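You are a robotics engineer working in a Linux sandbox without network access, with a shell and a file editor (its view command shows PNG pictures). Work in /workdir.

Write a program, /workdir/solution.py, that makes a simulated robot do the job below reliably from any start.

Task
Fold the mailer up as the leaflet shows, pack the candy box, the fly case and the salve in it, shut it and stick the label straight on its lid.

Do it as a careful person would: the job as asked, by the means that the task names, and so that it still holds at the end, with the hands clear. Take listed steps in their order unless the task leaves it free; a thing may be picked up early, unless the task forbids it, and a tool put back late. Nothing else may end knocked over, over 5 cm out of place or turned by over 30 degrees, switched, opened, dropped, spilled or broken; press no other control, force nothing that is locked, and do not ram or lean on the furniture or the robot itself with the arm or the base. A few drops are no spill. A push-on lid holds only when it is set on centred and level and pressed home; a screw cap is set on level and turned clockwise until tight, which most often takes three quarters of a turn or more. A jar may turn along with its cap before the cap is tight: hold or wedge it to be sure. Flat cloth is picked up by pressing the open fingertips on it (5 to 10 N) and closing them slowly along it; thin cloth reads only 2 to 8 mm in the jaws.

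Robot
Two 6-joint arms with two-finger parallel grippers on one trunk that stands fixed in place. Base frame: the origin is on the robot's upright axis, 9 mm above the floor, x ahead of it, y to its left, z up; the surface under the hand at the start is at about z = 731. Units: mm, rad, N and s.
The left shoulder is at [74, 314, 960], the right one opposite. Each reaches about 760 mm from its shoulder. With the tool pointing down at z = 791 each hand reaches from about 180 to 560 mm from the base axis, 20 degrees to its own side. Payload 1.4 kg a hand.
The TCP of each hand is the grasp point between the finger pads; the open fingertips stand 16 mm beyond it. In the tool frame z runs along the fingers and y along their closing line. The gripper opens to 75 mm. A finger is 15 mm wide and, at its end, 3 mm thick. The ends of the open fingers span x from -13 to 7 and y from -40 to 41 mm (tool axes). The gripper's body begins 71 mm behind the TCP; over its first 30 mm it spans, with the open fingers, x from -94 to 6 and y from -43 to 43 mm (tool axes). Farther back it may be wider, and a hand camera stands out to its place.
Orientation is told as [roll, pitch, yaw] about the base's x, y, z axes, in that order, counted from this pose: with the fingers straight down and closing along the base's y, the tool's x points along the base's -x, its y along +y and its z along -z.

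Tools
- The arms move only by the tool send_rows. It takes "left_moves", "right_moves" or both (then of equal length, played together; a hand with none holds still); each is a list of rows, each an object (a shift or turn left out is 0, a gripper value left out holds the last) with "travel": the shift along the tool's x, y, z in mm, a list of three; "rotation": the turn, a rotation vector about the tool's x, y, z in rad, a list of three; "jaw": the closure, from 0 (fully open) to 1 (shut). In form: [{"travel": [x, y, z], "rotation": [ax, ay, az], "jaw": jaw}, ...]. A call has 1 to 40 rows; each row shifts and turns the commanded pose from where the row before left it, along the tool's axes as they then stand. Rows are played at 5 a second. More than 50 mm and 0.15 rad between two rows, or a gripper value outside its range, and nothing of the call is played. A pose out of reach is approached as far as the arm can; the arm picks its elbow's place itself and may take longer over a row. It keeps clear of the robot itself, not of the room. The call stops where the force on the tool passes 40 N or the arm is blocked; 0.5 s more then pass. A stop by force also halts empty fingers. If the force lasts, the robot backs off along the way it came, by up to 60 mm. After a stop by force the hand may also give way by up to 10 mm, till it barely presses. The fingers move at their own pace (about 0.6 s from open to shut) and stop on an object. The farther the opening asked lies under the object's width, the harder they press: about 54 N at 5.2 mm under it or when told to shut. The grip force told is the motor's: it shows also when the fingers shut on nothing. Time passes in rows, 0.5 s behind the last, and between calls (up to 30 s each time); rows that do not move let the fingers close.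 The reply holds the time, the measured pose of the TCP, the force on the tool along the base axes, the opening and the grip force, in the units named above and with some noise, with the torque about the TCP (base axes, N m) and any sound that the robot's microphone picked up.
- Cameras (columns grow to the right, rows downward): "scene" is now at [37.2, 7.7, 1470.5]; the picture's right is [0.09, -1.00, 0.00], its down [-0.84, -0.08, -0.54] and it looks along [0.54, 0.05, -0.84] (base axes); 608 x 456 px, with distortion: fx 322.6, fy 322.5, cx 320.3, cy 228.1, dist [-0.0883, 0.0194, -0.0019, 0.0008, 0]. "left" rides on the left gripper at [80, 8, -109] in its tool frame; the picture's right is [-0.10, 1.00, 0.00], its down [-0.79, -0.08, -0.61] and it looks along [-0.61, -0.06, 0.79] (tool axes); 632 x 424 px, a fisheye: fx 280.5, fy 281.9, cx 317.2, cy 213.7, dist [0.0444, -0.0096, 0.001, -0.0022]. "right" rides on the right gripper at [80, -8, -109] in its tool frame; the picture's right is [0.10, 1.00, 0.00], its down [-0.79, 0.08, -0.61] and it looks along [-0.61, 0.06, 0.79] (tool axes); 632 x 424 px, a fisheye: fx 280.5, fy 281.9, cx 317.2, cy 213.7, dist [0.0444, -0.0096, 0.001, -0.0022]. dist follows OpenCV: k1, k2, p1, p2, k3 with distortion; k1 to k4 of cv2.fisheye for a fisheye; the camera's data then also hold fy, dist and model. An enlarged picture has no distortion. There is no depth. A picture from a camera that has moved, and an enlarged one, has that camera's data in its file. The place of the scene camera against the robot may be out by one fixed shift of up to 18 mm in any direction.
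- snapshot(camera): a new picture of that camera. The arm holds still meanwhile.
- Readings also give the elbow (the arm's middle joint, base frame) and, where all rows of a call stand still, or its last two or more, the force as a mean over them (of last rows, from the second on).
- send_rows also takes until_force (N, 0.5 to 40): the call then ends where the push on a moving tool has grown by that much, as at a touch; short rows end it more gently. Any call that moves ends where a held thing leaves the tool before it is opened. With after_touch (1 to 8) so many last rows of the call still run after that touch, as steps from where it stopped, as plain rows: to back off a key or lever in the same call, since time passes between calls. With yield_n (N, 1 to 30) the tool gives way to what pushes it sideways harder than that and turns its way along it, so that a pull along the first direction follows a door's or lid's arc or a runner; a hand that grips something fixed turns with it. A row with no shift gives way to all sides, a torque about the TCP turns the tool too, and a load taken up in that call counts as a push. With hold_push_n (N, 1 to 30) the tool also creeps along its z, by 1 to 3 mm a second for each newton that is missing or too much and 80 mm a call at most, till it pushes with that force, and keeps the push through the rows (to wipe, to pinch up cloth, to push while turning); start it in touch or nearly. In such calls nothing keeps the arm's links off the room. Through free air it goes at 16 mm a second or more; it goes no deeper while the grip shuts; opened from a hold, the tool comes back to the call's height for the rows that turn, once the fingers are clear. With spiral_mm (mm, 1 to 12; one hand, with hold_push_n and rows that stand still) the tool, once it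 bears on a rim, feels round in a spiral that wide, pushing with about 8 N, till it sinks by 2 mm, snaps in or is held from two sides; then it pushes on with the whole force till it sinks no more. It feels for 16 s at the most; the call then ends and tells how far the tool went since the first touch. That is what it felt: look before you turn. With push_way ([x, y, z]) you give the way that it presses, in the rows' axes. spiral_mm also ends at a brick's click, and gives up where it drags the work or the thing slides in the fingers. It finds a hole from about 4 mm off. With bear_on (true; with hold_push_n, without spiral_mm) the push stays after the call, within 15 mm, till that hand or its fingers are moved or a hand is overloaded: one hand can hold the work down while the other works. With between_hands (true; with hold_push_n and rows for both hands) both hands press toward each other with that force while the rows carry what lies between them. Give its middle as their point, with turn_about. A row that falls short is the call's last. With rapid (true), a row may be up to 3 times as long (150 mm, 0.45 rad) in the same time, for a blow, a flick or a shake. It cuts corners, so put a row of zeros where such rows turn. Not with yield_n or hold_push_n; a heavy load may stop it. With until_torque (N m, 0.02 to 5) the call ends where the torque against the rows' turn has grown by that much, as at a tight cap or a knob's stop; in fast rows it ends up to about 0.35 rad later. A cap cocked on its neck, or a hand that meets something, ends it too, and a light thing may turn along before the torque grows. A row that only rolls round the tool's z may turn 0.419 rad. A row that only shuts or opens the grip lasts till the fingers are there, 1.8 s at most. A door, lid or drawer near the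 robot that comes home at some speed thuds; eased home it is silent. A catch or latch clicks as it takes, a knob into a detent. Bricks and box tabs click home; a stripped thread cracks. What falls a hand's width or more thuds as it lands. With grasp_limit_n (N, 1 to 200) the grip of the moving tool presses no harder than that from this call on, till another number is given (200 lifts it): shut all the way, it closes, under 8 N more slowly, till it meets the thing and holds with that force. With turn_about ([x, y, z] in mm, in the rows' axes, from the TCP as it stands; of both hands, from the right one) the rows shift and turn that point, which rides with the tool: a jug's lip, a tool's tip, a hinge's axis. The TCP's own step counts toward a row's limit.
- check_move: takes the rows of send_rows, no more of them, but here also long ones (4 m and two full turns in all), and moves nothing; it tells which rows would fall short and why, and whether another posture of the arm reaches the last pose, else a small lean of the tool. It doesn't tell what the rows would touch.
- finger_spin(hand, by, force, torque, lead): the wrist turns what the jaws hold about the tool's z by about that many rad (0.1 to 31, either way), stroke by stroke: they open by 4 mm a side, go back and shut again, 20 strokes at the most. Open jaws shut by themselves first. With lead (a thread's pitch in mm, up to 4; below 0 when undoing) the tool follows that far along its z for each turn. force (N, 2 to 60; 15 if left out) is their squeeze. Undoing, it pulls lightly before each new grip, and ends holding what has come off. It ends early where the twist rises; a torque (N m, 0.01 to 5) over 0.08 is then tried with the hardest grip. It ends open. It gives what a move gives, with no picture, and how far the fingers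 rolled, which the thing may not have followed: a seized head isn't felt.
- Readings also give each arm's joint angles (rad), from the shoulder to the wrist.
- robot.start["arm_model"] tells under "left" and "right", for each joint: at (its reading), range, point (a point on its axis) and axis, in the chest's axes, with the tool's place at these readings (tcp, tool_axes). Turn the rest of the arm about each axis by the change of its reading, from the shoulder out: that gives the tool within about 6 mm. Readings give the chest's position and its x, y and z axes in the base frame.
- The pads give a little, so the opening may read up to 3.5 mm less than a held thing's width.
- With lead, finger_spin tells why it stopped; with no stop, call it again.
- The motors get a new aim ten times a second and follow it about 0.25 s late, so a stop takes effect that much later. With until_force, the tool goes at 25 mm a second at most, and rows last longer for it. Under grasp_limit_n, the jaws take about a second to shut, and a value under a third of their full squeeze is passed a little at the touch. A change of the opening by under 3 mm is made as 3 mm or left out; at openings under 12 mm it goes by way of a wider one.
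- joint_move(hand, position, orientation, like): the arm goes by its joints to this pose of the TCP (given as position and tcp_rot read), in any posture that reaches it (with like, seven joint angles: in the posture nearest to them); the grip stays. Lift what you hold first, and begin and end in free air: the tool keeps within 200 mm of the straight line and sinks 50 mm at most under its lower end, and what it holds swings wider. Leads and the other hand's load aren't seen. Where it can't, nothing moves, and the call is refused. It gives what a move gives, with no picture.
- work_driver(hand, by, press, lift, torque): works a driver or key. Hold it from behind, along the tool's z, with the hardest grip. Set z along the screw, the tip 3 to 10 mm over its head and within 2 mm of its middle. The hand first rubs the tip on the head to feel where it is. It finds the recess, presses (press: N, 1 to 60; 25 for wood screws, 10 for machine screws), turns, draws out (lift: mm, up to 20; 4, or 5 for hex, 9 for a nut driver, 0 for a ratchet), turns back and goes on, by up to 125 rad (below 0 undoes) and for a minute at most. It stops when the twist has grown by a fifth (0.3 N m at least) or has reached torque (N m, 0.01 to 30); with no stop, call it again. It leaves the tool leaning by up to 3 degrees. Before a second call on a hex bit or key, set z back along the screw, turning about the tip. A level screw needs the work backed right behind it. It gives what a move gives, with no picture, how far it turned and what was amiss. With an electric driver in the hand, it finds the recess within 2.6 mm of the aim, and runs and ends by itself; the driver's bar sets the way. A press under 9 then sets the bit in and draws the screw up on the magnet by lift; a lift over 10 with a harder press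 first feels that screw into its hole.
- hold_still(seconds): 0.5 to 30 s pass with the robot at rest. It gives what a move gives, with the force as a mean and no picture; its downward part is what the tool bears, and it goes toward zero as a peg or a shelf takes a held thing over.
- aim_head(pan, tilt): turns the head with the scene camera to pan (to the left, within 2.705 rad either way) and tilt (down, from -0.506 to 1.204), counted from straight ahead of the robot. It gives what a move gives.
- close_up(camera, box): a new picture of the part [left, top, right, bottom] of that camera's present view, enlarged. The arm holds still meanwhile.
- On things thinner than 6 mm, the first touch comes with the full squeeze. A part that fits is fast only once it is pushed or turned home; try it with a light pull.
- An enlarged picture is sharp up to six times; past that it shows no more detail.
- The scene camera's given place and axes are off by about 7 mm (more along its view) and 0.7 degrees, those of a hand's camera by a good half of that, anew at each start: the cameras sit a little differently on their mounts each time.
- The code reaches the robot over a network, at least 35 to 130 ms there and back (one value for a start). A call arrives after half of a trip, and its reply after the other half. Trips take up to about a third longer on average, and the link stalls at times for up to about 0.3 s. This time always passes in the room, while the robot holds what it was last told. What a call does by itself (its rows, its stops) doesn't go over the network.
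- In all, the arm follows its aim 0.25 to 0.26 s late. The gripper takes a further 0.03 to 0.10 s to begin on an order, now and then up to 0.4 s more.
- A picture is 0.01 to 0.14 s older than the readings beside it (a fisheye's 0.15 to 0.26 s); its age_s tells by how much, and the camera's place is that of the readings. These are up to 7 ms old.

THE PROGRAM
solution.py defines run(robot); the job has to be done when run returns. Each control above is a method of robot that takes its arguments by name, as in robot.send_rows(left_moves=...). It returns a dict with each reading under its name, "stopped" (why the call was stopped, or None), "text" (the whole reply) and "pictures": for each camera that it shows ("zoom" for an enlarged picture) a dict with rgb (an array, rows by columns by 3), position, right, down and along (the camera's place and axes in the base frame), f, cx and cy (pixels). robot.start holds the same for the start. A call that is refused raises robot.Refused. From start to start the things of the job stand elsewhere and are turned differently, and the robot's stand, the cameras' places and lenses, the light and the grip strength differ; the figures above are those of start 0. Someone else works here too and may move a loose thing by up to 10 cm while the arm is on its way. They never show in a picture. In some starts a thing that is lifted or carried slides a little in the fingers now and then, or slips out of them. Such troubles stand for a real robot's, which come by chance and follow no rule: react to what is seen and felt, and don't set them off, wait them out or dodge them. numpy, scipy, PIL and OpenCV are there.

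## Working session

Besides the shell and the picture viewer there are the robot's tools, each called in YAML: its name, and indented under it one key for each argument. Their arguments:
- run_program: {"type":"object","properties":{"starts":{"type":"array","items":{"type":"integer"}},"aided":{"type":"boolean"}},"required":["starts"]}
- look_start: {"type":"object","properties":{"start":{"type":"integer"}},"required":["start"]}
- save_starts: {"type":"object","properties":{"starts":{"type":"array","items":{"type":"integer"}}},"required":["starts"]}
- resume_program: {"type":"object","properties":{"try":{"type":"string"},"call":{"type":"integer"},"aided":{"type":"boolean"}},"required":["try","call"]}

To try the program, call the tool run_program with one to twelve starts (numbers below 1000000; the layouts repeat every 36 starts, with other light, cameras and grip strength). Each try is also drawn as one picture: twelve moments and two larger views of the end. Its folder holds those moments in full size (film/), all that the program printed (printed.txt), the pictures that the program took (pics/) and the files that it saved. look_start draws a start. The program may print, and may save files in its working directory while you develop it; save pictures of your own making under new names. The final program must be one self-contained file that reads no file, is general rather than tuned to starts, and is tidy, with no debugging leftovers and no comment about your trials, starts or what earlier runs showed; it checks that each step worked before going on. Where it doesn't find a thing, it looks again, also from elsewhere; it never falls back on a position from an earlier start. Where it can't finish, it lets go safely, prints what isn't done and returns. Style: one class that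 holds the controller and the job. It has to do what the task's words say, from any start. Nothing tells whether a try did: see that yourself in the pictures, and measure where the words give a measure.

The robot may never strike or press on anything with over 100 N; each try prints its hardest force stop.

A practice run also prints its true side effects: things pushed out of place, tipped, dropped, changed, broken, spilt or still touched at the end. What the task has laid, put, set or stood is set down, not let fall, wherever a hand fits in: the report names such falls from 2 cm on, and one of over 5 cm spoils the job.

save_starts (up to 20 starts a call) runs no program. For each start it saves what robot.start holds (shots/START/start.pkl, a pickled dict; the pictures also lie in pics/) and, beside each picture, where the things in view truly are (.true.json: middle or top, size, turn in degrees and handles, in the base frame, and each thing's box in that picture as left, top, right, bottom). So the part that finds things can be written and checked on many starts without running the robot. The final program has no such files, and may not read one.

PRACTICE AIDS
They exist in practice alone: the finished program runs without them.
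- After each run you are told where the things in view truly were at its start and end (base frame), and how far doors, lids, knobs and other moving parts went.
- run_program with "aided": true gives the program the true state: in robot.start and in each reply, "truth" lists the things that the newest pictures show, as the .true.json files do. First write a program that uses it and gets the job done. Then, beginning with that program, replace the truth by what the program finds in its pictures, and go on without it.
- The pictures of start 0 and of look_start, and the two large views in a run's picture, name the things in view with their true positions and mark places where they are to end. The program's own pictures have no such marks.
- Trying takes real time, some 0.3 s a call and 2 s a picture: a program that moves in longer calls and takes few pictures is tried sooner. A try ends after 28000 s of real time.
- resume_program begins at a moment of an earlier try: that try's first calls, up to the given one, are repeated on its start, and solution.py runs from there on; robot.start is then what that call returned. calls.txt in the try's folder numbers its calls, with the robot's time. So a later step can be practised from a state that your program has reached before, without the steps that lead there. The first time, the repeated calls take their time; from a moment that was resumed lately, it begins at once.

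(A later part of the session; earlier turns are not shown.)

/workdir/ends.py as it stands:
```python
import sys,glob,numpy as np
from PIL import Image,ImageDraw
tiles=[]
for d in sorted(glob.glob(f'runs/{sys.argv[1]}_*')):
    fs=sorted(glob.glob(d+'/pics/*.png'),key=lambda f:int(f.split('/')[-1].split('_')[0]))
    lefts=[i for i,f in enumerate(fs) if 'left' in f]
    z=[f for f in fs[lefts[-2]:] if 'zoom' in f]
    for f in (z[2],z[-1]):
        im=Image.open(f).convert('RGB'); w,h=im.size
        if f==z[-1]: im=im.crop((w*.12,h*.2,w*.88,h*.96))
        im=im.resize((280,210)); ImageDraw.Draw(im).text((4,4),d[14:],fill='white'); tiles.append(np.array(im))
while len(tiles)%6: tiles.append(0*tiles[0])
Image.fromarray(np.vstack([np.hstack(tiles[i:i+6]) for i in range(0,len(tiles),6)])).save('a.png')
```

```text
truly, parts that move: mailer front wall turns from 90 (shut) to 0 (open) degrees: -0 at the start, -0 to 147.6 on the way, 89.3 at the end; mailer left front ear turns from 90 (shut) to 0 (open) degrees: -0 at the start, -30.6 to 153.8 on the way, 89.4 at the end; mailer right front ear turns from 90 (shut) to 0 (open) degrees: -0 at the start, -30.6 to 159.7 on the way, 89.4 at the end; mailer left inner wall turns from 90 (shut) to 0 (open) degrees: -0 at the start, -7.6 to 124.1 on the way, 93.2 at the end; mailer left wall top turns from 90 (shut) to 0 (open) degrees: -0 at the start, -0 to 93.7 on the way, 86 at the end; mailer left outer wall turns from 90 (shut) to 0 (open) degrees: -0 at the start, -0 to 90.5 on the way, 89.5 at the end; mailer right outer wall turns from 90 (shut) to 0 (open) degrees: -0 at the start, -0 to 90.5 on the way, 89.5 at the end; mailer right wall top turns from 90 (shut) to 0 (open) degrees: -0 at the start, -0 to 94.6 on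 the way, 87.8 at the end
The mailer is folded, packed, shut and labelled.

start 1354: the program ran to its end; ended at 1582 s after 956 calls; force stops 0; side effects: none; picture: runs/116_start1354/film.png
truly, at the start (base frame, mm): mailer middle [411.0, 75.0, 733.0], turned 114.0 degrees; candy box middle [479.0, 310.0, 740.0], turned 88.0 degrees; mailer inside top [408.0, 73.0, 735.0], turned 114.0 degrees; fly case middle [453.0, 425.0, 740.0], turned -22.0 degrees; salve middle [304.0, 334.0, 740.0], turned 101.0 degrees; label middle [275.0, -318.0, 807.0], turned -79.0 degrees; label feeder middle [319.0, -309.0, 769.0], turned -79.0 degrees; mailer right inner wall middle [337.0, 245.0, 733.0], turned to -0.0 degrees (shut 90.0, open 0.0); mailer right wall top middle [349.0, 217.0, 733.0], turned to -0.0 degrees (shut 90.0, open 0.0); mailer right outer wall middle [362.0, 187.0, 733.0], turned to -0.0 degrees (shut 90.0, open 0.0); mailer right front ear middle [439.0, 209.0, 733.0], turned to -0.0 degrees (shut 90.0, open 0.0); mailer right back ear middle [294.0, 146.0, 733.0], turned to 0.0 degrees (shut 90.0, open 0.0); mailer right lid wing middle [224.0, 105.0, 733.0], turned to 0.0 degrees (shut 90.0, open 0.0); mailer front wall middle [485.0, 107.0, 733.0], turned to 0.0 degrees (shut 90.0, open 0.0); mailer leaflet middle [623.0, 395.0, 865.0], turned -92.0 degrees; mailer back wall middle [337.0, 42.0, 733.0], turned to -0.0 degrees (shut 90.0, open 0.0)
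truly, at the end (base frame, mm): mailer middle [432.0, 82.0, 733.0], turned -90.0 degrees; label middle [433.0, 60.0, 791.0], turned -91.0 degrees; label feeder middle [319.0, -309.0, 769.0], turned -79.0 degrees; mailer left wall top middle [431.0, 172.0, 792.0], turned to 81.8 degrees (shut 90.0, open 0.0); mailer left front ear middle [401.0, 172.0, 761.0], turned to 89.4 degrees (shut 90.0, open 0.0); mailer left outer wall middle [431.0, 175.0, 763.0], turned to 89.6 degrees (shut 90.0, open 0.0); mailer left inner wall middle [431.0, 168.0, 764.0], turned to 97.4 degrees (shut 90.0, open 0.0); mailer left lid wing middle [432.0, 161.0, 768.0], turned to 96.1 degrees (shut 90.0, open 0.0); mailer leaflet middle [623.0, 395.0, 865.0], turned -92.0 degrees; mailer front wall middle [380.0, 81.0, 762.0], turned to 89.3 degrees (shut 90.0, open 0.0); mailer tuck flap middle [383.0, 81.0, 761.0], turned to 88.1 degrees (shut 90.0, open 0.0); mailer lid middle [432.0, 82.0, 789.0], turned to 91.5 degrees (shut 90.0, open 0.0)
truly, parts that move: mailer right inner wall turns from 90 (shut) to 0 (open) degrees: -0 at the start, -1 to 111.3 on the way, 88.6 at the end; mailer right wall top turns from 90 (shut) to 0 (open) degrees: -0 at the start, -0 to 109 on the way, 90.7 at the end; mailer right outer wall turns from 90 (shut) to 0 (open) degrees: -0 at the start, -0 to 90.5 on the way, 89.5 at the end; mailer right front ear turns from 90 (shut) to 0 (open) degrees: -0 at the start, -28.2 to 163.3 on the way, 89.4 at the end; mailer right back ear turns from 90 (shut) to 0 (open) degrees: 0 at the start, -35.6 to 172 on the way, 89.5 at the end; mailer right lid wing turns from 90 (shut) to 0 (open) degrees: 0 at the start, -16.2 to 166.4 on the way, 97.6 at the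 end; mailer front wall turns from 90 (shut) to 0 (open) degrees: 0 at the start, 0 to 147.1 on the way, 89.3 at the end; mailer back wall turns from 90 (shut) to 0 (open) degrees: -0 at the start, -0.1 to 150.2 on the way, 91.2 at the end
The mailer is folded, packed, shut and labelled.

start 1365: the program ran to its end; ended at 1378 s after 839 calls; force stops 0; side effects: none; picture: runs/116_start1365/film.png
truly, at the start (base frame, mm): mailer middle [339.0, 0.0, 751.0], turned -66.0 degrees; candy box middle [213.0, 401.0, 758.0], turned 134.0 degrees; mailer inside top [343.0, 2.0, 753.0], turned -66.0 degrees; fly case middle [383.0, 340.0, 758.0], turned 84.0 degrees; salve middle [301.0, 304.0, 758.0], turned 8.0 degrees; label middle [551.0, -189.0, 825.0], turned -112.0 degrees; mailer front wall middle [266.0, -32.0, 751.0], turned to 0.0 degrees (shut 90.0, open 0.0); mailer right front ear middle [312.0, -134.0, 751.0], turned to -0.0 degrees (shut 90.0, open 0.0); mailer left front ear middle [221.0, 71.0, 751.0], turned to -0.0 degrees (shut 90.0, open 0.0); mailer left inner wall middle [263.0, 171.0, 751.0], turned to -0.0 degrees (shut 90.0, open 0.0); mailer right outer wall middle [389.0, -112.0, 751.0], turned to -0.0 degrees (shut 90.0, open 0.0); mailer left outer wall middle [289.0, 112.0, 751.0], turned to -0.0 degrees (shut 90.0, open 0.0); mailer back wall middle [413.0, 33.0, 751.0], turned to -0.0 degrees (shut 90.0, open 0.0); mailer left wall top middle [276.0, 142.0, 751.0], turned to -0.0 degrees (shut 90.0, open 0.0); mailer left back ear middle [366.0, 135.0, 751.0], turned to 0.0 degrees (shut 90.0, open 0.0); mailer right wall top middle [402.0, -141.0, 751.0], turned to -0.0 degrees (shut 90.0, open 0.0)
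truly, at the end (base frame, mm): mailer middle [419.0, 102.0, 751.0], turned -89.0 degrees; label middle [420.0, 82.0, 809.0], turned -90.0 degrees; mailer leaflet middle [530.0, 465.0, 882.0], turned -76.0 degrees; mailer left wall top middle [418.0, 192.0, 810.0], turned to 83.4 degrees (shut 90.0, open 0.0); mailer left front ear middle [388.0, 191.0, 779.0], turned to 89.4 degrees (shut 90.0, open 0.0); mailer left outer wall middle [418.0, 195.0, 781.0], turned to 89.6 degrees (shut 90.0, open 0.0); mailer left inner wall middle [418.0, 188.0, 782.0], turned to 95.9 degrees (shut 90.0, open 0.0); mailer left lid wing middle [419.0, 182.0, 786.0], turned to 95.5 degrees (shut 90.0, open 0.0); mailer front wall middle [367.0, 101.0, 780.0], turned to 89.3 degrees (shut 90.0, open 0.0); mailer tuck flap middle [370.0, 101.0, 779.0], turned to 88.0 degrees (shut 90.0, open 0.0); mailer lid middle [419.0, 102.0, 807.0], turned to 91.5 degrees (shut 90.0, open 0.0); mailer back wall middle [470.0, 102.0, 780.0], turned to 91.2 degrees (shut 90.0, open 0.0)
truly, parts that move: mailer front wall turns from 90 (shut) to 0 (open) degrees: 0 at the start, 0 to 148.7 on the way, 89.3 at the end; mailer right front ear turns from 90 (shut) to 0 (open) degrees: -0 at the start, -35.4 to 160.2 on the way, 89.4 at the end; mailer left front ear turns from 90 (shut) to 0 (open) degrees: -0 at the start, -35.4 to 154.8 on the way, 89.4 at the end; mailer left inner wall turns from 90 (shut) to 0 (open) degrees: -0 at the start, -0 to 132.5 on the way, 95.9 at the end; mailer right outer wall turns from 90 (shut) to 0 (open) degrees: -0 at the start, -0 to 90.5 on the way, 89.5 at the end; mailer left outer wall turns from 90 (shut) to 0 (open) degrees: -0 at the start, -0 to 90.5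 on the way, 89.6 at the end; mailer back wall turns from 90 (shut) to 0 (open) degrees: -0 at the start, -0 to 150.8 on the way, 91.2 at the end; mailer left wall top turns from 90 (shut) to 0 (open) degrees: -0 at the start, -0 to 93.8 on the way, 83.4 at the end
The mailer is folded, packed, shut and labelled.
```

```bash
cd /workdir; python3 ends.py 116
```

```text
(no output)
```

View /workdir/a.png

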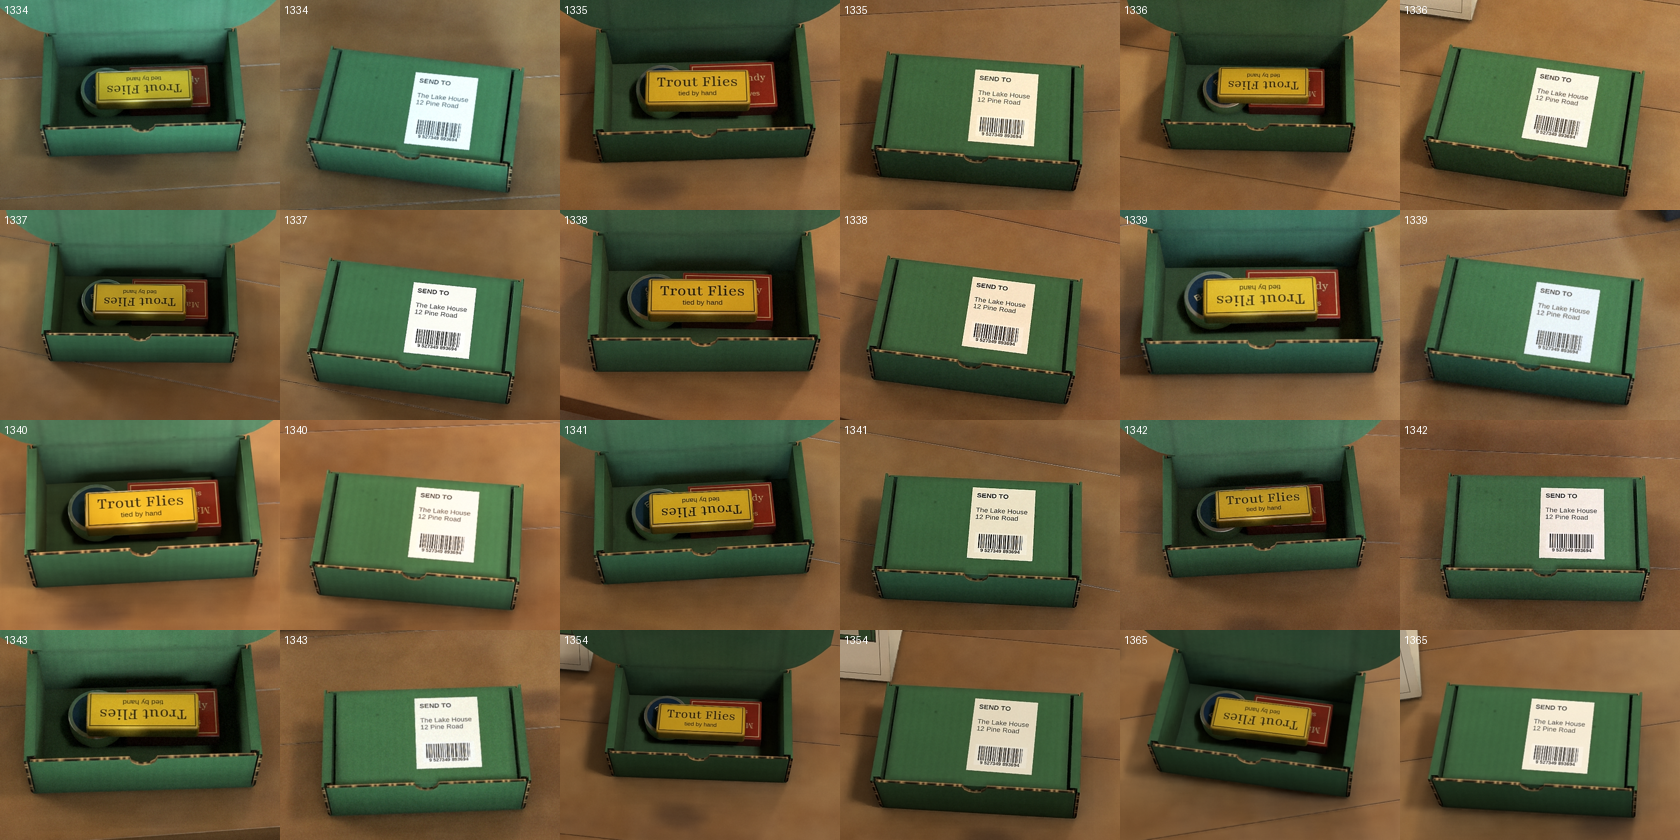

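run_program:
  starts: [1345,1346,1347,1348,1349,1351,1352,1353,1356,1357,1358,1367]

```text
start 1345: the program ran to its end; ended at 1376 s after 789 calls; force stops 0; side effects: none; picture: runs/117_start1345/film.png
truly, at the start (base frame, mm): mailer middle [385.0, 66.0, 748.0], turned -61.0 degrees; candy box middle [485.0, 464.0, 755.0], turned -112.0 degrees; mailer inside top [388.0, 68.0, 750.0], turned -61.0 degrees; fly case middle [376.0, 481.0, 755.0], turned -34.0 degrees; salve middle [328.0, 358.0, 755.0], turned 35.0 degrees; label middle [622.0, -206.0, 822.0], turned -53.0 degrees; mailer left inner wall middle [294.0, 229.0, 748.0], turned to -0.0 degrees (shut 90.0, open 0.0); mailer left wall top middle [309.0, 202.0, 748.0], turned to -0.0 degrees (shut 90.0, open 0.0); mailer front wall middle [315.0, 27.0, 748.0], turned to 0.0 degrees (shut 90.0, open 0.0); mailer left outer wall middle [325.0, 173.0, 748.0], turned to -0.0 degrees (shut 90.0, open 0.0); mailer right front ear middle [371.0, -70.0, 748.0], turned to -0.0 degrees (shut 90.0, open 0.0); mailer left back ear middle [399.0, 203.0, 748.0], turned to 0.0 degrees (shut 90.0, open 0.0); mailer left front ear middle [261.0, 126.0, 748.0], turned to -0.0 degrees (shut 90.0, open 0.0); mailer right outer wall middle [445.0, -41.0, 748.0], turned to -0.0 degrees (shut 90.0, open 0.0); mailer left lid wing middle [474.0, 234.0, 748.0], turned to 0.0 degrees (shut 90.0, open 0.0); mailer right wall top middle [460.0, -69.0, 748.0], turned to -0.0 degrees (shut 90.0, open 0.0)
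truly, at the end (base frame, mm): mailer middle [418.0, 43.0, 748.0], turned -96.0 degrees; label middle [418.0, 22.0, 806.0], turned -96.0 degrees; mailer left wall top middle [427.0, 133.0, 807.0], turned to 85.8 degrees (shut 90.0, open 0.0); mailer left front ear middle [398.0, 135.0, 776.0], turned to 89.4 degrees (shut 90.0, open 0.0); mailer left outer wall middle [427.0, 136.0, 778.0], turned to 89.5 degrees (shut 90.0, open 0.0); mailer left inner wall middle [427.0, 129.0, 779.0], turned to 93.5 degrees (shut 90.0, open 0.0); mailer left lid wing middle [427.0, 123.0, 783.0], turned to 95.0 degrees (shut 90.0, open 0.0); mailer right wall top middle [409.0, -47.0, 807.0], turned to 88.0 degrees (shut 90.0, open 0.0); mailer front wall middle [367.0, 48.0, 777.0], turned to 89.3 degrees (shut 90.0, open 0.0); mailer tuck flap middle [370.0, 48.0, 776.0], turned to 88.1 degrees (shut 90.0, open 0.0); mailer right front ear middle [380.0, -44.0, 776.0], turned to 89.4 degrees (shut 90.0, open 0.0); mailer lid middle [419.0, 43.0, 804.0], turned to 91.5 degrees (shut 90.0, open 0.0); mailer right outer wall middle [409.0, -50.0, 778.0], turned to 89.5 degrees (shut 90.0, open 0.0)
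truly, parts that move: mailer left inner wall turns from 90 (shut) to 0 (open) degrees: -0 at the start, -7.1 to 127.9 on the way, 93.5 at the end; mailer left wall top turns from 90 (shut) to 0 (open) degrees: -0 at the start, -0 to 94.4 on the way, 85.8 at the end; mailer front wall turns from 90 (shut) to 0 (open) degrees: 0 at the start, 0 to 146.9 on the way, 89.3 at the end; mailer left outer wall turns from 90 (shut) to 0 (open) degrees: -0 at the start, -0.1 to 90.5 on the way, 89.5 at the end; mailer right front ear turns from 90 (shut) to 0 (open) degrees: -0 at the start, -27.9 to 160.6 on the way, 89.4 at the end; mailer left back ear turns from 90 (shut) to 0 (open) degrees: 0 at the start, -15.6 to 152.3 on the way, 89.5 at the end; mailer left front ear turns from 90 (shut) to 0 (open) degrees: -0 at the start, -27.9 to 154.9 on the way, 89.4 at the end; mailer right outer wall turns from 90 (shut) to 0 (open) degrees: -0 at the start, -0 to 90.5 on the way, 89.5 at the end
The mailer is folded, packed, shut and labelled.

start 1346: the program ran to its end; ended at 1365 s after 851 calls; force stops 0; side effects: none; picture: runs/117_start1346/film.png
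truly, at the start (base frame, mm): mailer middle [369.0, -6.0, 746.0], turned -67.0 degrees; candy box middle [472.0, 299.0, 753.0], turned 94.0 degrees; mailer inside top [373.0, -4.0, 747.0], turned -67.0 degrees; fly case middle [440.0, 457.0, 753.0], turned 1.0 degrees; salve middle [303.0, 353.0, 753.0], turned 158.0 degrees; label middle [549.0, -284.0, 820.0], turned -101.0 degrees; mailer left inner wall middle [297.0, 166.0, 746.0], turned to -0.0 degrees (shut 90.0, open 0.0); mailer left wall top middle [309.0, 137.0, 746.0], turned to -0.0 degrees (shut 90.0, open 0.0); mailer left outer wall middle [322.0, 107.0, 746.0], turned to -0.0 degrees (shut 90.0, open 0.0); mailer left front ear middle [253.0, 67.0, 746.0], turned to -0.0 degrees (shut 90.0, open 0.0); mailer left back ear middle [398.0, 128.0, 746.0], turned to 0.0 degrees (shut 90.0, open 0.0); mailer left lid wing middle [476.0, 151.0, 746.0], turned to 0.0 degrees (shut 90.0, open 0.0); mailer front wall middle [295.0, -37.0, 746.0], turned to 0.0 degrees (shut 90.0, open 0.0); mailer back wall middle [443.0, 25.0, 746.0], turned to -0.0 degrees (shut 90.0, open 0.0); mailer right front ear middle [340.0, -140.0, 746.0], turned to -0.0 degrees (shut 90.0, open 0.0); mailer right inner wall middle [442.0, -178.0, 746.0], turned to -0.0 degrees (shut 90.0, open 0.0)
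truly, at the end (base frame, mm): mailer middle [437.0, 47.0, 746.0], turned -89.0 degrees; label middle [437.0, 26.0, 803.0], turned -89.0 degrees; mailer left wall top middle [436.0, 137.0, 804.0], turned to 84.4 degrees (shut 90.0, open 0.0); mailer left front ear middle [406.0, 136.0, 774.0], turned to 89.4 degrees (shut 90.0, open 0.0); mailer left outer wall middle [436.0, 140.0, 775.0], turned to 89.5 degrees (shut 90.0, open 0.0); mailer left inner wall middle [436.0, 133.0, 776.0], turned to 94.9 degrees (shut 90.0, open 0.0); mailer left lid wing middle [437.0, 127.0, 781.0], turned to 95.2 degrees (shut 90.0, open 0.0); mailer leaflet middle [629.0, 468.0, 877.0], turned -82.0 degrees; label feeder middle [593.0, -293.0, 782.0], turned -101.0 degrees; mailer front wall middle [385.0, 46.0, 775.0], turned to 89.3 degrees (shut 90.0, open 0.0)
truly, parts that move: mailer left inner wall turns from 90 (shut) to 0 (open) degrees: -0 at the start, -0 to 130.6 on the way, 94.9 at the end; mailer left wall top turns from 90 (shut) to 0 (open) degrees: -0 at the start, -0 to 94 on the way, 84.4 at the end; mailer left outer wall turns from 90 (shut) to 0 (open) degrees: -0 at the start, -0 to 90.5 on the way, 89.5 at the end; mailer left front ear turns from 90 (shut) to 0 (open) degrees: -0 at the start, -27.9 to 155.8 on the way, 89.4 at the end; mailer left back ear turns from 90 (shut) to 0 (open) degrees: 0 at the start, -14.8 to 154.4 on the way, 89.5 at the end; mailer left lid wing turns from 90 (shut) to 0 (open) degrees: 0 at the start, -1 to 161.9 on the way, 95.2 at the end; mailer front wall turns from 90 (shut) to 0 (open) degrees: 0 at the start, 0 to 147 on the way, 89.3 at the end; mailer back wall turns from 90 (shut) to 0 (open) degrees: -0 at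 the start, -0.1 to 149.8 on the way, 91.2 at the end
The mailer is folded, packed, shut and labelled.

start 1347: the program ran to its end; ended at 1341 s after 815 calls; force stops 0; side effects: none; picture: runs/117_start1347/film.png
truly, at the start (base frame, mm): mailer middle [463.0, 20.0, 751.0], turned -108.0 degrees; candy box middle [434.0, 415.0, 758.0], turned 169.0 degrees; mailer inside top [467.0, 19.0, 753.0], turned -108.0 degrees; fly case middle [387.0, 235.0, 758.0], turned 173.0 degrees; salve middle [477.0, 297.0, 758.0], turned 90.0 degrees; label middle [585.0, -271.0, 825.0], turned -93.0 degrees; mailer right front ear middle [353.0, -63.0, 751.0], turned to -0.0 degrees (shut 90.0, open 0.0); mailer front wall middle [386.0, 44.0, 751.0], turned to 0.0 degrees (shut 90.0, open 0.0); mailer right outer wall middle [425.0, -97.0, 751.0], turned to -0.0 degrees (shut 90.0, open 0.0); mailer right wall top middle [416.0, -128.0, 751.0], turned to -0.0 degrees (shut 90.0, open 0.0); mailer right inner wall middle [406.0, -157.0, 751.0], turned to -0.0 degrees (shut 90.0, open 0.0); mailer left front ear middle [422.0, 151.0, 751.0], turned to -0.0 degrees (shut 90.0, open 0.0); mailer right back ear middle [504.0, -111.0, 751.0], turned to 0.0 degrees (shut 90.0, open 0.0); mailer left inner wall middle [520.0, 197.0, 751.0], turned to -0.0 degrees (shut 90.0, open 0.0); mailer left wall top middle [510.0, 167.0, 751.0], turned to -0.0 degrees (shut 90.0, open 0.0); mailer left outer wall middle [500.0, 137.0, 751.0], turned to -0.0 degrees (shut 90.0, open 0.0)
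truly, at the end (base frame, mm): mailer middle [429.0, 48.0, 751.0], turned -85.0 degrees; label middle [435.0, 25.0, 809.0], turned -85.0 degrees; mailer left wall top middle [422.0, 138.0, 810.0], turned to 84.4 degrees (shut 90.0, open 0.0); mailer left front ear middle [392.0, 136.0, 779.0], turned to 89.4 degrees (shut 90.0, open 0.0); mailer left outer wall middle [421.0, 142.0, 781.0], turned to 89.5 degrees (shut 90.0, open 0.0); mailer left inner wall middle [422.0, 135.0, 782.0], turned to 94.8 degrees (shut 90.0, open 0.0); mailer left lid wing middle [424.0, 128.0, 786.0], turned to 94.9 degrees (shut 90.0, open 0.0); mailer front wall middle [378.0, 44.0, 780.0], turned to 89.3 degrees (shut 90.0, open 0.0); mailer tuck flap middle [381.0, 44.0, 779.0], turned to 88.0 degrees (shut 90.0, open 0.0); mailer lid middle [430.0, 48.0, 807.0], turned to 91.5 degrees (shut 90.0, open 0.0)
truly, parts that move: mailer right front ear turns from 90 (shut) to 0 (open) degrees: -0 at the start, -47.2 to 162.7 on the way, 89.4 at the end; mailer front wall turns from 90 (shut) to 0 (open) degrees: 0 at the start, 0 to 151.9 on the way, 89.3 at the end; mailer right outer wall turns from 90 (shut) to 0 (open) degrees: -0 at the start, -0 to 90.5 on the way, 89.5 at the end; mailer right wall top turns from 90 (shut) to 0 (open) degrees: -0 at the start, -0 to 94 on the way, 87.4 at the end; mailer right inner wall turns from 90 (shut) to 0 (open) degrees: -0 at the start, -0 to 130.4 on the way, 91.9 at the end; mailer left front ear turns from 90 (shut) to 0 (open) degrees: -0 at the start, -47.2 to 157.7 on the way, 89.4 at the end; mailer right back ear turns from 90 (shut) to 0 (open) degrees: 0 at the start, -31.6 to 171 on the way, 89.5 at the end; mailer left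 inner wall turns from 90 (shut) to 0 (open) degrees: -0 at the start, -4.8 to 132 on the way, 94.8 at the end
The mailer is folded, packed, shut and labelled.

start 1348: the program ran to its end; ended at 1332 s after 832 calls; force stops 1, the hardest at 40 N; side effects: none; picture: runs/117_start1348/film.png
truly, at the start (base frame, mm): mailer middle [433.0, -141.0, 747.0], turned -69.0 degrees; candy box middle [424.0, 178.0, 754.0], turned 118.0 degrees; mailer inside top [437.0, -140.0, 748.0], turned -69.0 degrees; fly case middle [552.0, 206.0, 754.0], turned 54.0 degrees; salve middle [535.0, 342.0, 754.0], turned 81.0 degrees; label middle [438.0, -424.0, 821.0], turned -90.0 degrees; mailer front wall middle [358.0, -169.0, 747.0], turned to 0.0 degrees (shut 90.0, open 0.0); mailer right front ear middle [399.0, -274.0, 747.0], turned to -0.0 degrees (shut 90.0, open 0.0); mailer left front ear middle [319.0, -64.0, 747.0], turned to -0.0 degrees (shut 90.0, open 0.0); mailer right outer wall middle [476.0, -256.0, 747.0], turned to -0.0 degrees (shut 90.0, open 0.0); mailer left outer wall middle [390.0, -26.0, 747.0], turned to -0.0 degrees (shut 90.0, open 0.0); mailer right wall top middle [488.0, -286.0, 747.0], turned to -0.0 degrees (shut 90.0, open 0.0); mailer back wall middle [508.0, -112.0, 747.0], turned to -0.0 degrees (shut 90.0, open 0.0); mailer left wall top middle [378.0, 4.0, 747.0], turned to -0.0 degrees (shut 90.0, open 0.0); mailer right inner wall middle [499.0, -315.0, 747.0], turned to -0.0 degrees (shut 90.0, open 0.0); mailer right back ear middle [547.0, -218.0, 747.0], turned to 0.0 degrees (shut 90.0, open 0.0)
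truly, at the end (base frame, mm): mailer middle [447.0, 25.0, 747.0], turned -96.0 degrees; label middle [444.0, 1.0, 804.0], turned -96.0 degrees; label feeder middle [483.0, -424.0, 783.0], turned -90.0 degrees; mailer left front ear middle [427.0, 117.0, 775.0], turned to 89.4 degrees (shut 90.0, open 0.0); mailer left wall top middle [456.0, 114.0, 805.0], turned to 85.3 degrees (shut 90.0, open 0.0); mailer left outer wall middle [456.0, 118.0, 776.0], turned to 89.5 degrees (shut 90.0, open 0.0); mailer left inner wall middle [456.0, 110.0, 777.0], turned to 94.0 degrees (shut 90.0, open 0.0); mailer left lid wing middle [456.0, 104.0, 782.0], turned to 95.6 degrees (shut 90.0, open 0.0); mailer right wall top middle [438.0, -65.0, 805.0], turned to 88.2 degrees (shut 90.0, open 0.0)
truly, parts that move: mailer front wall turns from 90 (shut) to 0 (open) degrees: 0 at the start, 0 to 149.1 on the way, 89.3 at the end; mailer right front ear turns from 90 (shut) to 0 (open) degrees: -0 at the start, -36.8 to 164 on the way, 89.4 at the end; mailer left front ear turns from 90 (shut) to 0 (open) degrees: -0 at the start, -36.8 to 172 on the way, 89.4 at the end; mailer right outer wall turns from 90 (shut) to 0 (open) degrees: -0 at the start, -0 to 90.5 on the way, 89.5 at the end; mailer left outer wall turns from 90 (shut) to 0 (open) degrees: -0 at the start, -0 to 90.5 on the way, 89.5 at the end; mailer right wall top turns from 90 (shut) to 0 (open) degrees: -0 at the start, -0 to 94.1 on the way, 88.2 at the end; mailer back wall turns from 90 (shut) to 0 (open) degrees: -0 at the start, -1.1 to 150 on the way, 91.2 at the end; mailer left wall top turns from 90 (shut) to 0 (open) degrees: -0 at the start, -0 to 94.8 on the way, 85.3 at the end
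The mailer is folded, packed, shut and labelled.

start 1349: the program ran to its end; ended at 1342 s after 848 calls; force stops 0; side effects: none; picture: runs/117_start1349/film.png
truly, at the start (base frame, mm): mailer middle [477.0, -100.0, 744.0], turned -93.0 degrees; candy box middle [456.0, 235.0, 751.0], turned -80.0 degrees; mailer inside top [481.0, -100.0, 745.0], turned -93.0 degrees; fly case middle [526.0, 382.0, 751.0], turned -32.0 degrees; salve middle [362.0, 114.0, 751.0], turned 2.0 degrees; label middle [469.0, -368.0, 817.0], turned -125.0 degrees; mailer front wall middle [397.0, -96.0, 744.0], turned to 0.0 degrees (shut 90.0, open 0.0); mailer right front ear middle [392.0, -208.0, 744.0], turned to -0.0 degrees (shut 90.0, open 0.0); mailer left front ear middle [404.0, 16.0, 744.0], turned to -0.0 degrees (shut 90.0, open 0.0); mailer right outer wall middle [471.0, -222.0, 744.0], turned to -0.0 degrees (shut 90.0, open 0.0); mailer right wall top middle [469.0, -254.0, 744.0], turned to -0.0 degrees (shut 90.0, open 0.0); mailer left outer wall middle [483.0, 23.0, 744.0], turned to -0.0 degrees (shut 90.0, open 0.0); mailer right inner wall middle [467.0, -286.0, 744.0], turned to -0.0 degrees (shut 90.0, open 0.0); mailer left wall top middle [485.0, 55.0, 744.0], turned to -0.0 degrees (shut 90.0, open 0.0); mailer back wall middle [557.0, -104.0, 744.0], turned to -0.0 degrees (shut 90.0, open 0.0); mailer right back ear middle [550.0, -216.0, 744.0], turned to 0.0 degrees (shut 90.0, open 0.0)
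truly, at the end (base frame, mm): mailer middle [430.0, 45.0, 744.0], turned -91.0 degrees; label middle [432.0, 26.0, 801.0], turned -90.0 degrees; label feeder middle [506.0, -394.0, 780.0], turned -125.0 degrees; mailer left wall top middle [431.0, 135.0, 802.0], turned to 83.1 degrees (shut 90.0, open 0.0); mailer left front ear middle [402.0, 136.0, 772.0], turned to 89.4 degrees (shut 90.0, open 0.0); mailer left outer wall middle [431.0, 139.0, 773.0], turned to 89.6 degrees (shut 90.0, open 0.0); mailer left inner wall middle [431.0, 132.0, 774.0], turned to 96.2 degrees (shut 90.0, open 0.0); mailer left lid wing middle [432.0, 125.0, 778.0], turned to 96.1 degrees (shut 90.0, open 0.0)
truly, parts that move: mailer front wall turns from 90 (shut) to 0 (open) degrees: 0 at the start, 0 to 149.7 on the way, 89.3 at the end; mailer right front ear turns from 90 (shut) to 0 (open) degrees: -0 at the start, -39.4 to 160.3 on the way, 89.4 at the end; mailer left front ear turns from 90 (shut) to 0 (open) degrees: -0 at the start, -39.4 to 155.4 on the way, 89.4 at the end; mailer right outer wall turns from 90 (shut) to 0 (open) degrees: -0 at the start, -0 to 90.5 on the way, 89.5 at the end; mailer right wall top turns from 90 (shut) to 0 (open) degrees: -0 at the start, -0 to 94.1 on the way, 87 at the end; mailer left outer wall turns from 90 (shut) to 0 (open) degrees: -0 at the start, -0 to 90.5 on the way, 89.6 at the end; mailer right inner wall turns from 90 (shut) to 0 (open) degrees: -0 at the start, -0 to 128.6 on the way, 92.3 at the end; mailer left wall top turns from 90 (shut) to 0 (open) degrees: -0 at the start, -0 to 95.1 on the way, 83.1 at the end
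The mailer is folded, packed, shut and labelled.

start 1351: the program ran to its end; ended at 1525 s after 943 calls; force stops 0; side effects: none; picture: runs/117_start1351/film.png
truly, at the start (base frame, mm): mailer middle [394.0, -104.0, 743.0], turned -121.0 degrees; candy box middle [559.0, 244.0, 750.0], turned -108.0 degrees; mailer inside top [398.0, -106.0, 745.0], turned -121.0 degrees; fly case middle [441.0, 296.0, 750.0], turned 109.0 degrees; salve middle [482.0, 156.0, 750.0], turned -123.0 degrees; label middle [467.0, -404.0, 817.0], turned -126.0 degrees; mailer right front ear middle [268.0, -159.0, 743.0], turned to -0.0 degrees (shut 90.0, open 0.0); mailer front wall middle [326.0, -62.0, 743.0], turned to 0.0 degrees (shut 90.0, open 0.0); mailer right outer wall middle [331.0, -209.0, 743.0], turned to -0.0 degrees (shut 90.0, open 0.0); mailer right wall top middle [314.0, -236.0, 743.0], turned to -0.0 degrees (shut 90.0, open 0.0); mailer right inner wall middle [297.0, -263.0, 743.0], turned to -0.0 degrees (shut 90.0, open 0.0); mailer right back ear middle [403.0, -241.0, 743.0], turned to 0.0 degrees (shut 90.0, open 0.0); mailer back wall middle [463.0, -146.0, 743.0], turned to -0.0 degrees (shut 90.0, open 0.0); mailer left front ear middle [385.0, 33.0, 743.0], turned to -0.0 degrees (shut 90.0, open 0.0); mailer left outer wall middle [458.0, 1.0, 743.0], turned to -0.0 degrees (shut 90.0, open 0.0); mailer right lid wing middle [477.0, -275.0, 743.0], turned to 0.0 degrees (shut 90.0, open 0.0)
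truly, at the end (base frame, mm): mailer middle [432.0, 36.0, 743.0], turned -89.0 degrees; label middle [435.0, 13.0, 801.0], turned -90.0 degrees; label feeder middle [504.0, -431.0, 779.0], turned -126.0 degrees; mailer left wall top middle [430.0, 126.0, 802.0], turned to 84.1 degrees (shut 90.0, open 0.0); mailer left front ear middle [400.0, 125.0, 771.0], turned to 89.4 degrees (shut 90.0, open 0.0); mailer left outer wall middle [430.0, 130.0, 772.0], turned to 89.5 degrees (shut 90.0, open 0.0); mailer left inner wall middle [430.0, 122.0, 774.0], turned to 95.1 degrees (shut 90.0, open 0.0); mailer left lid wing middle [431.0, 116.0, 778.0], turned to 95.4 degrees (shut 90.0, open 0.0); mailer right wall top middle [434.0, -54.0, 801.0], turned to 87.7 degrees (shut 90.0, open 0.0); mailer right front ear middle [405.0, -55.0, 771.0], turned to 89.4 degrees (shut 90.0, open 0.0)
truly, parts that move: mailer right front ear turns from 90 (shut) to 0 (open) degrees: -0 at the start, -30.1 to 163.3 on the way, 89.4 at the end; mailer front wall turns from 90 (shut) to 0 (open) degrees: 0 at the start, 0 to 147.5 on the way, 89.3 at the end; mailer right outer wall turns from 90 (shut) to 0 (open) degrees: -0 at the start, -0 to 90.6 on the way, 89.5 at the end; mailer right wall top turns from 90 (shut) to 0 (open) degrees: -0 at the start, -0 to 93.9 on the way, 87.7 at the end; mailer right inner wall turns from 90 (shut) to 0 (open) degrees: -0 at the start, -0 to 126.2 on the way, 91.6 at the end; mailer right back ear turns from 90 (shut) to 0 (open) degrees: 0 at the start, -37.7 to 163.9 on the way, 89.5 at the end; mailer back wall turns from 90 (shut) to 0 (open) degrees: -0 at the start, -0.1 to 150.7 on the way, 91.2 at the end; mailer left front ear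 turns from 90 (shut) to 0 (open) degrees: -0 at the start, -30.1 to 155.3 on the way, 89.4 at the end
The mailer is folded, packed, shut and labelled.

start 1352: the program ran to its end; ended at 1408 s after 855 calls; force stops 0; side effects: none; picture: runs/117_start1352/film.png
truly, at the start (base frame, mm): mailer middle [445.0, 122.0, 733.0], turned 171.0 degrees; candy box middle [382.0, 320.0, 740.0], turned 157.0 degrees; mailer inside top [444.0, 118.0, 734.0], turned 171.0 degrees; fly case middle [289.0, 389.0, 740.0], turned -84.0 degrees; salve middle [212.0, 439.0, 740.0], turned -88.0 degrees; label middle [371.0, -239.0, 806.0], turned -77.0 degrees; label feeder middle [416.0, -229.0, 769.0], turned -77.0 degrees; mailer right front ear middle [345.0, 217.0, 733.0], turned to -0.0 degrees (shut 90.0, open 0.0); mailer right inner wall middle [260.0, 150.0, 733.0], turned to -0.0 degrees (shut 90.0, open 0.0); mailer right wall top middle [291.0, 146.0, 733.0], turned to -0.0 degrees (shut 90.0, open 0.0); mailer right outer wall middle [323.0, 141.0, 733.0], turned to -0.0 degrees (shut 90.0, open 0.0); mailer front wall middle [457.0, 202.0, 733.0], turned to 0.0 degrees (shut 90.0, open 0.0); mailer right back ear middle [322.0, 61.0, 733.0], turned to 0.0 degrees (shut 90.0, open 0.0); mailer tuck flap middle [409.0, -110.0, 733.0], turned to -0.0 degrees (shut 90.0, open 0.0); mailer leaflet middle [544.0, 514.0, 864.0], turned -83.0 degrees; mailer back wall middle [432.0, 42.0, 733.0], turned to -0.0 degrees (shut 90.0, open 0.0)
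truly, at the end (base frame, mm): mailer middle [409.0, 118.0, 733.0], turned -92.0 degrees; label middle [407.0, 93.0, 790.0], turned -91.0 degrees; mailer left wall top middle [411.0, 208.0, 791.0], turned to 79.8 degrees (shut 90.0, open 0.0); mailer left front ear middle [382.0, 208.0, 760.0], turned to 89.5 degrees (shut 90.0, open 0.0); label feeder middle [416.0, -229.0, 769.0], turned -77.0 degrees; mailer left outer wall middle [412.0, 211.0, 762.0], turned to 89.6 degrees (shut 90.0, open 0.0); mailer left inner wall middle [411.0, 204.0, 764.0], turned to 99.4 degrees (shut 90.0, open 0.0); mailer left lid wing middle [412.0, 198.0, 767.0], turned to 95.0 degrees (shut 90.0, open 0.0); mailer leaflet middle [541.0, 521.0, 864.0], turned -84.0 degrees; mailer front wall middle [357.0, 119.0, 761.0], turned to 89.3 degrees (shut 90.0, open 0.0); mailer tuck flap middle [360.0, 119.0, 760.0], turned to 88.0 degrees (shut 90.0, open 0.0); mailer lid middle [409.0, 118.0, 788.0], turned to 91.5 degrees (shut 90.0, open 0.0); mailer back wall middle [460.0, 116.0, 762.0], turned to 91.2 degrees (shut 90.0, open 0.0)
truly, parts that move: mailer right front ear turns from 90 (shut) to 0 (open) degrees: -0 at the start, -28.2 to 163 on the way, 89.4 at the end; mailer right inner wall turns from 90 (shut) to 0 (open) degrees: -0 at the start, -0 to 131.1 on the way, 90.6 at the end; mailer right wall top turns from 90 (shut) to 0 (open) degrees: -0 at the start, -0 to 94.1 on the way, 88.7 at the end; mailer right outer wall turns from 90 (shut) to 0 (open) degrees: -0 at the start, -0 to 90.5 on the way, 89.5 at the end; mailer front wall turns from 90 (shut) to 0 (open) degrees: 0 at the start, 0 to 147 on the way, 89.3 at the end; mailer right back ear turns from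 90 (shut) to 0 (open) degrees: 0 at the start, -41 to 153.4 on the way, 89.5 at the end; mailer tuck flap turns from 90 (shut) to 0 (open) degrees: -0 at the start, -0 to 108.8 on the way, 88 at the end; mailer back wall turns from 90 (shut) to 0 (open) degrees: -0 at the start, -0 to 151.6 on the way, 91.2 at the end
The mailer is folded, packed, shut and labelled.

start 1353: the program ran to its end; ended at 1330 s after 811 calls; force stops 2, the hardest at 40 N; side effects: none; picture: runs/117_start1353/film.png
truly, at the start (base frame, mm): mailer middle [489.0, -39.0, 741.0], turned -84.0 degrees; candy box middle [390.0, 359.0, 748.0], turned 100.0 degrees; mailer inside top [493.0, -39.0, 742.0], turned -84.0 degrees; fly case middle [488.0, 316.0, 748.0], turned 59.0 degrees; salve middle [400.0, 233.0, 748.0], turned 55.0 degrees; label middle [658.0, -233.0, 814.0], turned -116.0 degrees; mailer left inner wall middle [469.0, 146.0, 741.0], turned to -0.0 degrees (shut 90.0, open 0.0); mailer left front ear middle [398.0, 64.0, 741.0], turned to -0.0 degrees (shut 90.0, open 0.0); mailer left wall top middle [472.0, 115.0, 741.0], turned to -0.0 degrees (shut 90.0, open 0.0); mailer left outer wall middle [476.0, 83.0, 741.0], turned to -0.0 degrees (shut 90.0, open 0.0); mailer left back ear middle [556.0, 81.0, 741.0], turned to 0.0 degrees (shut 90.0, open 0.0); mailer front wall middle [410.0, -48.0, 741.0], turned to 0.0 degrees (shut 90.0, open 0.0); mailer right inner wall middle [510.0, -224.0, 741.0], turned to -0.0 degrees (shut 90.0, open 0.0); mailer left lid wing middle [637.0, 81.0, 741.0], turned to 0.0 degrees (shut 90.0, open 0.0); mailer back wall middle [570.0, -30.0, 741.0], turned to -0.0 degrees (shut 90.0, open 0.0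); mailer right wall top middle [507.0, -193.0, 741.0], turned to -0.0 degrees (shut 90.0, open 0.0)
truly, at the end (base frame, mm): mailer middle [436.0, 33.0, 741.0], turned -90.0 degrees; label middle [439.0, 8.0, 798.0], turned -90.0 degrees; mailer left wall top middle [436.0, 123.0, 799.0], turned to 82.9 degrees (shut 90.0, open 0.0); mailer left front ear middle [406.0, 123.0, 768.0], turned to 89.4 degrees (shut 90.0, open 0.0); mailer left outer wall middle [436.0, 126.0, 770.0], turned to 89.6 degrees (shut 90.0, open 0.0); mailer left inner wall middle [436.0, 119.0, 771.0], turned to 96.3 degrees (shut 90.0, open 0.0); mailer left lid wing middle [437.0, 113.0, 775.0], turned to 96.4 degrees (shut 90.0, open 0.0)
truly, parts that move: mailer left inner wall turns from 90 (shut) to 0 (open) degrees: -0 at the start, -0 to 129 on the way, 96.3 at the end; mailer left front ear turns from 90 (shut) to 0 (open) degrees: -0 at the start, -38.8 to 156.9 on the way, 89.4 at the end; mailer left wall top turns from 90 (shut) to 0 (open) degrees: -0 at the start, -0 to 93.6 on the way, 82.9 at the end; mailer left outer wall turns from 90 (shut) to 0 (open) degrees: -0 at the start, -0 to 90.5 on the way, 89.6 at the end; mailer left back ear turns from 90 (shut) to 0 (open) degrees: 0 at the start, -15.6 to 153.3 on the way, 89.5 at the end; mailer front wall turns from 90 (shut) to 0 (open) degrees: 0 at the start, 0 to 149.6 on the way, 89.3 at the end; mailer right inner wall turns from 90 (shut) to 0 (open) degrees: -0 at the start, -5.8 to 111 on the way, 89 at the end; mailer left lid wing turns from 90 (shut) to 0 (open) degrees: 0 at the start, -0.6 to 164.1 on the way, 96.4 at the end
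The mailer is folded, packed, shut and labelled.

start 1356: the program ran to its end; ended at 1399 s after 853 calls; force stops 0; side effects: none; picture: runs/117_start1356/film.png
truly, at the start (base frame, mm): mailer middle [486.0, -141.0, 735.0], turned 122.0 degrees; candy box middle [474.0, 316.0, 742.0], turned 177.0 degrees; mailer inside top [483.0, -144.0, 737.0], turned 122.0 degrees; fly case middle [572.0, 164.0, 742.0], turned -65.0 degrees; salve middle [572.0, 287.0, 742.0], turned 165.0 degrees; label middle [425.0, -437.0, 809.0], turned -78.0 degrees; mailer back wall middle [418.0, -184.0, 735.0], turned to -0.0 degrees (shut 90.0, open 0.0); mailer lid middle [350.0, -225.0, 735.0], turned to -0.0 degrees (shut 90.0, open 0.0); mailer right lid wing middle [296.0, -137.0, 735.0], turned to 0.0 degrees (shut 90.0, open 0.0); mailer right back ear middle [360.0, -87.0, 735.0], turned to 0.0 degrees (shut 90.0, open 0.0); mailer tuck flap middle [286.0, -264.0, 735.0], turned to -0.0 degrees (shut 90.0, open 0.0); mailer right inner wall middle [389.0, 17.0, 735.0], turned to -0.0 degrees (shut 90.0, open 0.0); mailer right outer wall middle [422.0, -37.0, 735.0], turned to -0.0 degrees (shut 90.0, open 0.0); mailer right wall top middle [405.0, -10.0, 735.0], turned to -0.0 degrees (shut 90.0, open 0.0); mailer left lid wing middle [404.0, -313.0, 735.0], turned to 0.0 degrees (shut 90.0, open 0.0); mailer left back ear middle [478.0, -279.0, 735.0], turned to 0.0 degrees (shut 90.0, open 0.0)
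truly, at the end (base frame, mm): mailer middle [438.0, 39.0, 735.0], turned -89.0 degrees; label middle [437.0, 18.0, 793.0], turned -88.0 degrees; label feeder middle [470.0, -428.0, 771.0], turned -78.0 degrees; mailer left wall top middle [436.0, 130.0, 794.0], turned to 85.3 degrees (shut 90.0, open 0.0); mailer left front ear middle [407.0, 129.0, 763.0], turned to 89.4 degrees (shut 90.0, open 0.0); mailer left outer wall middle [436.0, 133.0, 765.0], turned to 89.5 degrees (shut 90.0, open 0.0); mailer left inner wall middle [436.0, 126.0, 766.0], turned to 94.0 degrees (shut 90.0, open 0.0); mailer left lid wing middle [437.0, 120.0, 770.0], turned to 93.0 degrees (shut 90.0, open 0.0)
truly, parts that move: mailer back wall turns from 90 (shut) to 0 (open) degrees: -0 at the start, -1.1 to 150.2 on the way, 91.2 at the end; mailer lid turns from 90 (shut) to 0 (open) degrees: -0 at the start, -4.3 to 91.5 on the way, 91.5 at the end; mailer right lid wing turns from 90 (shut) to 0 (open) degrees: 0 at the start, -12.8 to 163.9 on the way, 96.5 at the end; mailer right back ear turns from 90 (shut) to 0 (open) degrees: 0 at the start, -35.7 to 171.8 on the way, 89.5 at the end; mailer tuck flap turns from 90 (shut) to 0 (open) degrees: -0 at the start, -0.2 to 113.7 on the way, 88 at the end; mailer right inner wall turns from 90 (shut) to 0 (open) degrees: -0 at the start, -1.4 to 132.1 on the way, 91.1 at the end; mailer right outer wall turns from 90 (shut) to 0 (open) degrees: -0 at the start, -0 to 90.5 on the way, 89.5 at the end; mailer right wall top turns from 90 (shut) to 0 (open) degrees: -0 at the start, -1 to 93.9 on the way, 88.2 at the end
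The mailer is folded, packed, shut and labelled.

start 1357: the program ran to its end; ended at 1350 s after 808 calls; force stops 0; side effects: none; picture: runs/117_start1357/film.png
truly, at the start (base frame, mm): mailer middle [448.0, 85.0, 734.0], turned -117.0 degrees; candy box middle [541.0, 368.0, 741.0], turned -60.0 degrees; mailer inside top [451.0, 84.0, 736.0], turned -117.0 degrees; fly case middle [396.0, 387.0, 741.0], turned 99.0 degrees; salve middle [386.0, 269.0, 741.0], turned -102.0 degrees; label middle [534.0, -305.0, 808.0], turned -87.0 degrees; mailer left front ear middle [428.0, 221.0, 734.0], turned to -0.0 degrees (shut 90.0, open 0.0); mailer right front ear middle [326.0, 21.0, 734.0], turned to -0.0 degrees (shut 90.0, open 0.0); mailer right inner wall middle [363.0, -81.0, 734.0], turned to -0.0 degrees (shut 90.0, open 0.0); mailer right wall top middle [377.0, -53.0, 734.0], turned to -0.0 degrees (shut 90.0, open 0.0); mailer right outer wall middle [392.0, -24.0, 734.0], turned to -0.0 degrees (shut 90.0, open 0.0); mailer front wall middle [376.0, 122.0, 734.0], turned to 0.0 degrees (shut 90.0, open 0.0); mailer left outer wall middle [503.0, 195.0, 734.0], turned to -0.0 degrees (shut 90.0, open 0.0); mailer left wall top middle [518.0, 223.0, 734.0], turned to -0.0 degrees (shut 90.0, open 0.0); mailer left inner wall middle [532.0, 251.0, 734.0], turned to -0.0 degrees (shut 90.0, open 0.0); mailer right back ear middle [467.0, -51.0, 734.0], turned to 0.0 degrees (shut 90.0, open 0.0)
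truly, at the end (base frame, mm): mailer middle [419.0, 59.0, 734.0], turned -92.0 degrees; label middle [415.0, 38.0, 792.0], turned -92.0 degrees; mailer left wall top middle [422.0, 149.0, 793.0], turned to 86.2 degrees (shut 90.0, open 0.0); mailer left front ear middle [393.0, 150.0, 762.0], turned to 89.4 degrees (shut 90.0, open 0.0); mailer left outer wall middle [423.0, 152.0, 764.0], turned to 89.5 degrees (shut 90.0, open 0.0); mailer left inner wall middle [422.0, 145.0, 765.0], turned to 93.0 degrees (shut 90.0, open 0.0); mailer left lid wing middle [423.0, 138.0, 769.0], turned to 97.4 degrees (shut 90.0, open 0.0); label feeder middle [580.0, -303.0, 770.0], turned -87.0 degrees; mailer front wall middle [367.0, 60.0, 763.0], turned to 89.3 degrees (shut 90.0, open 0.0); mailer tuck flap middle [370.0, 60.0, 762.0], turned to 88.0 degrees (shut 90.0, open 0.0); mailer lid middle [420.0, 59.0, 790.0], turned to 91.5 degrees (shut 90.0, open 0.0)
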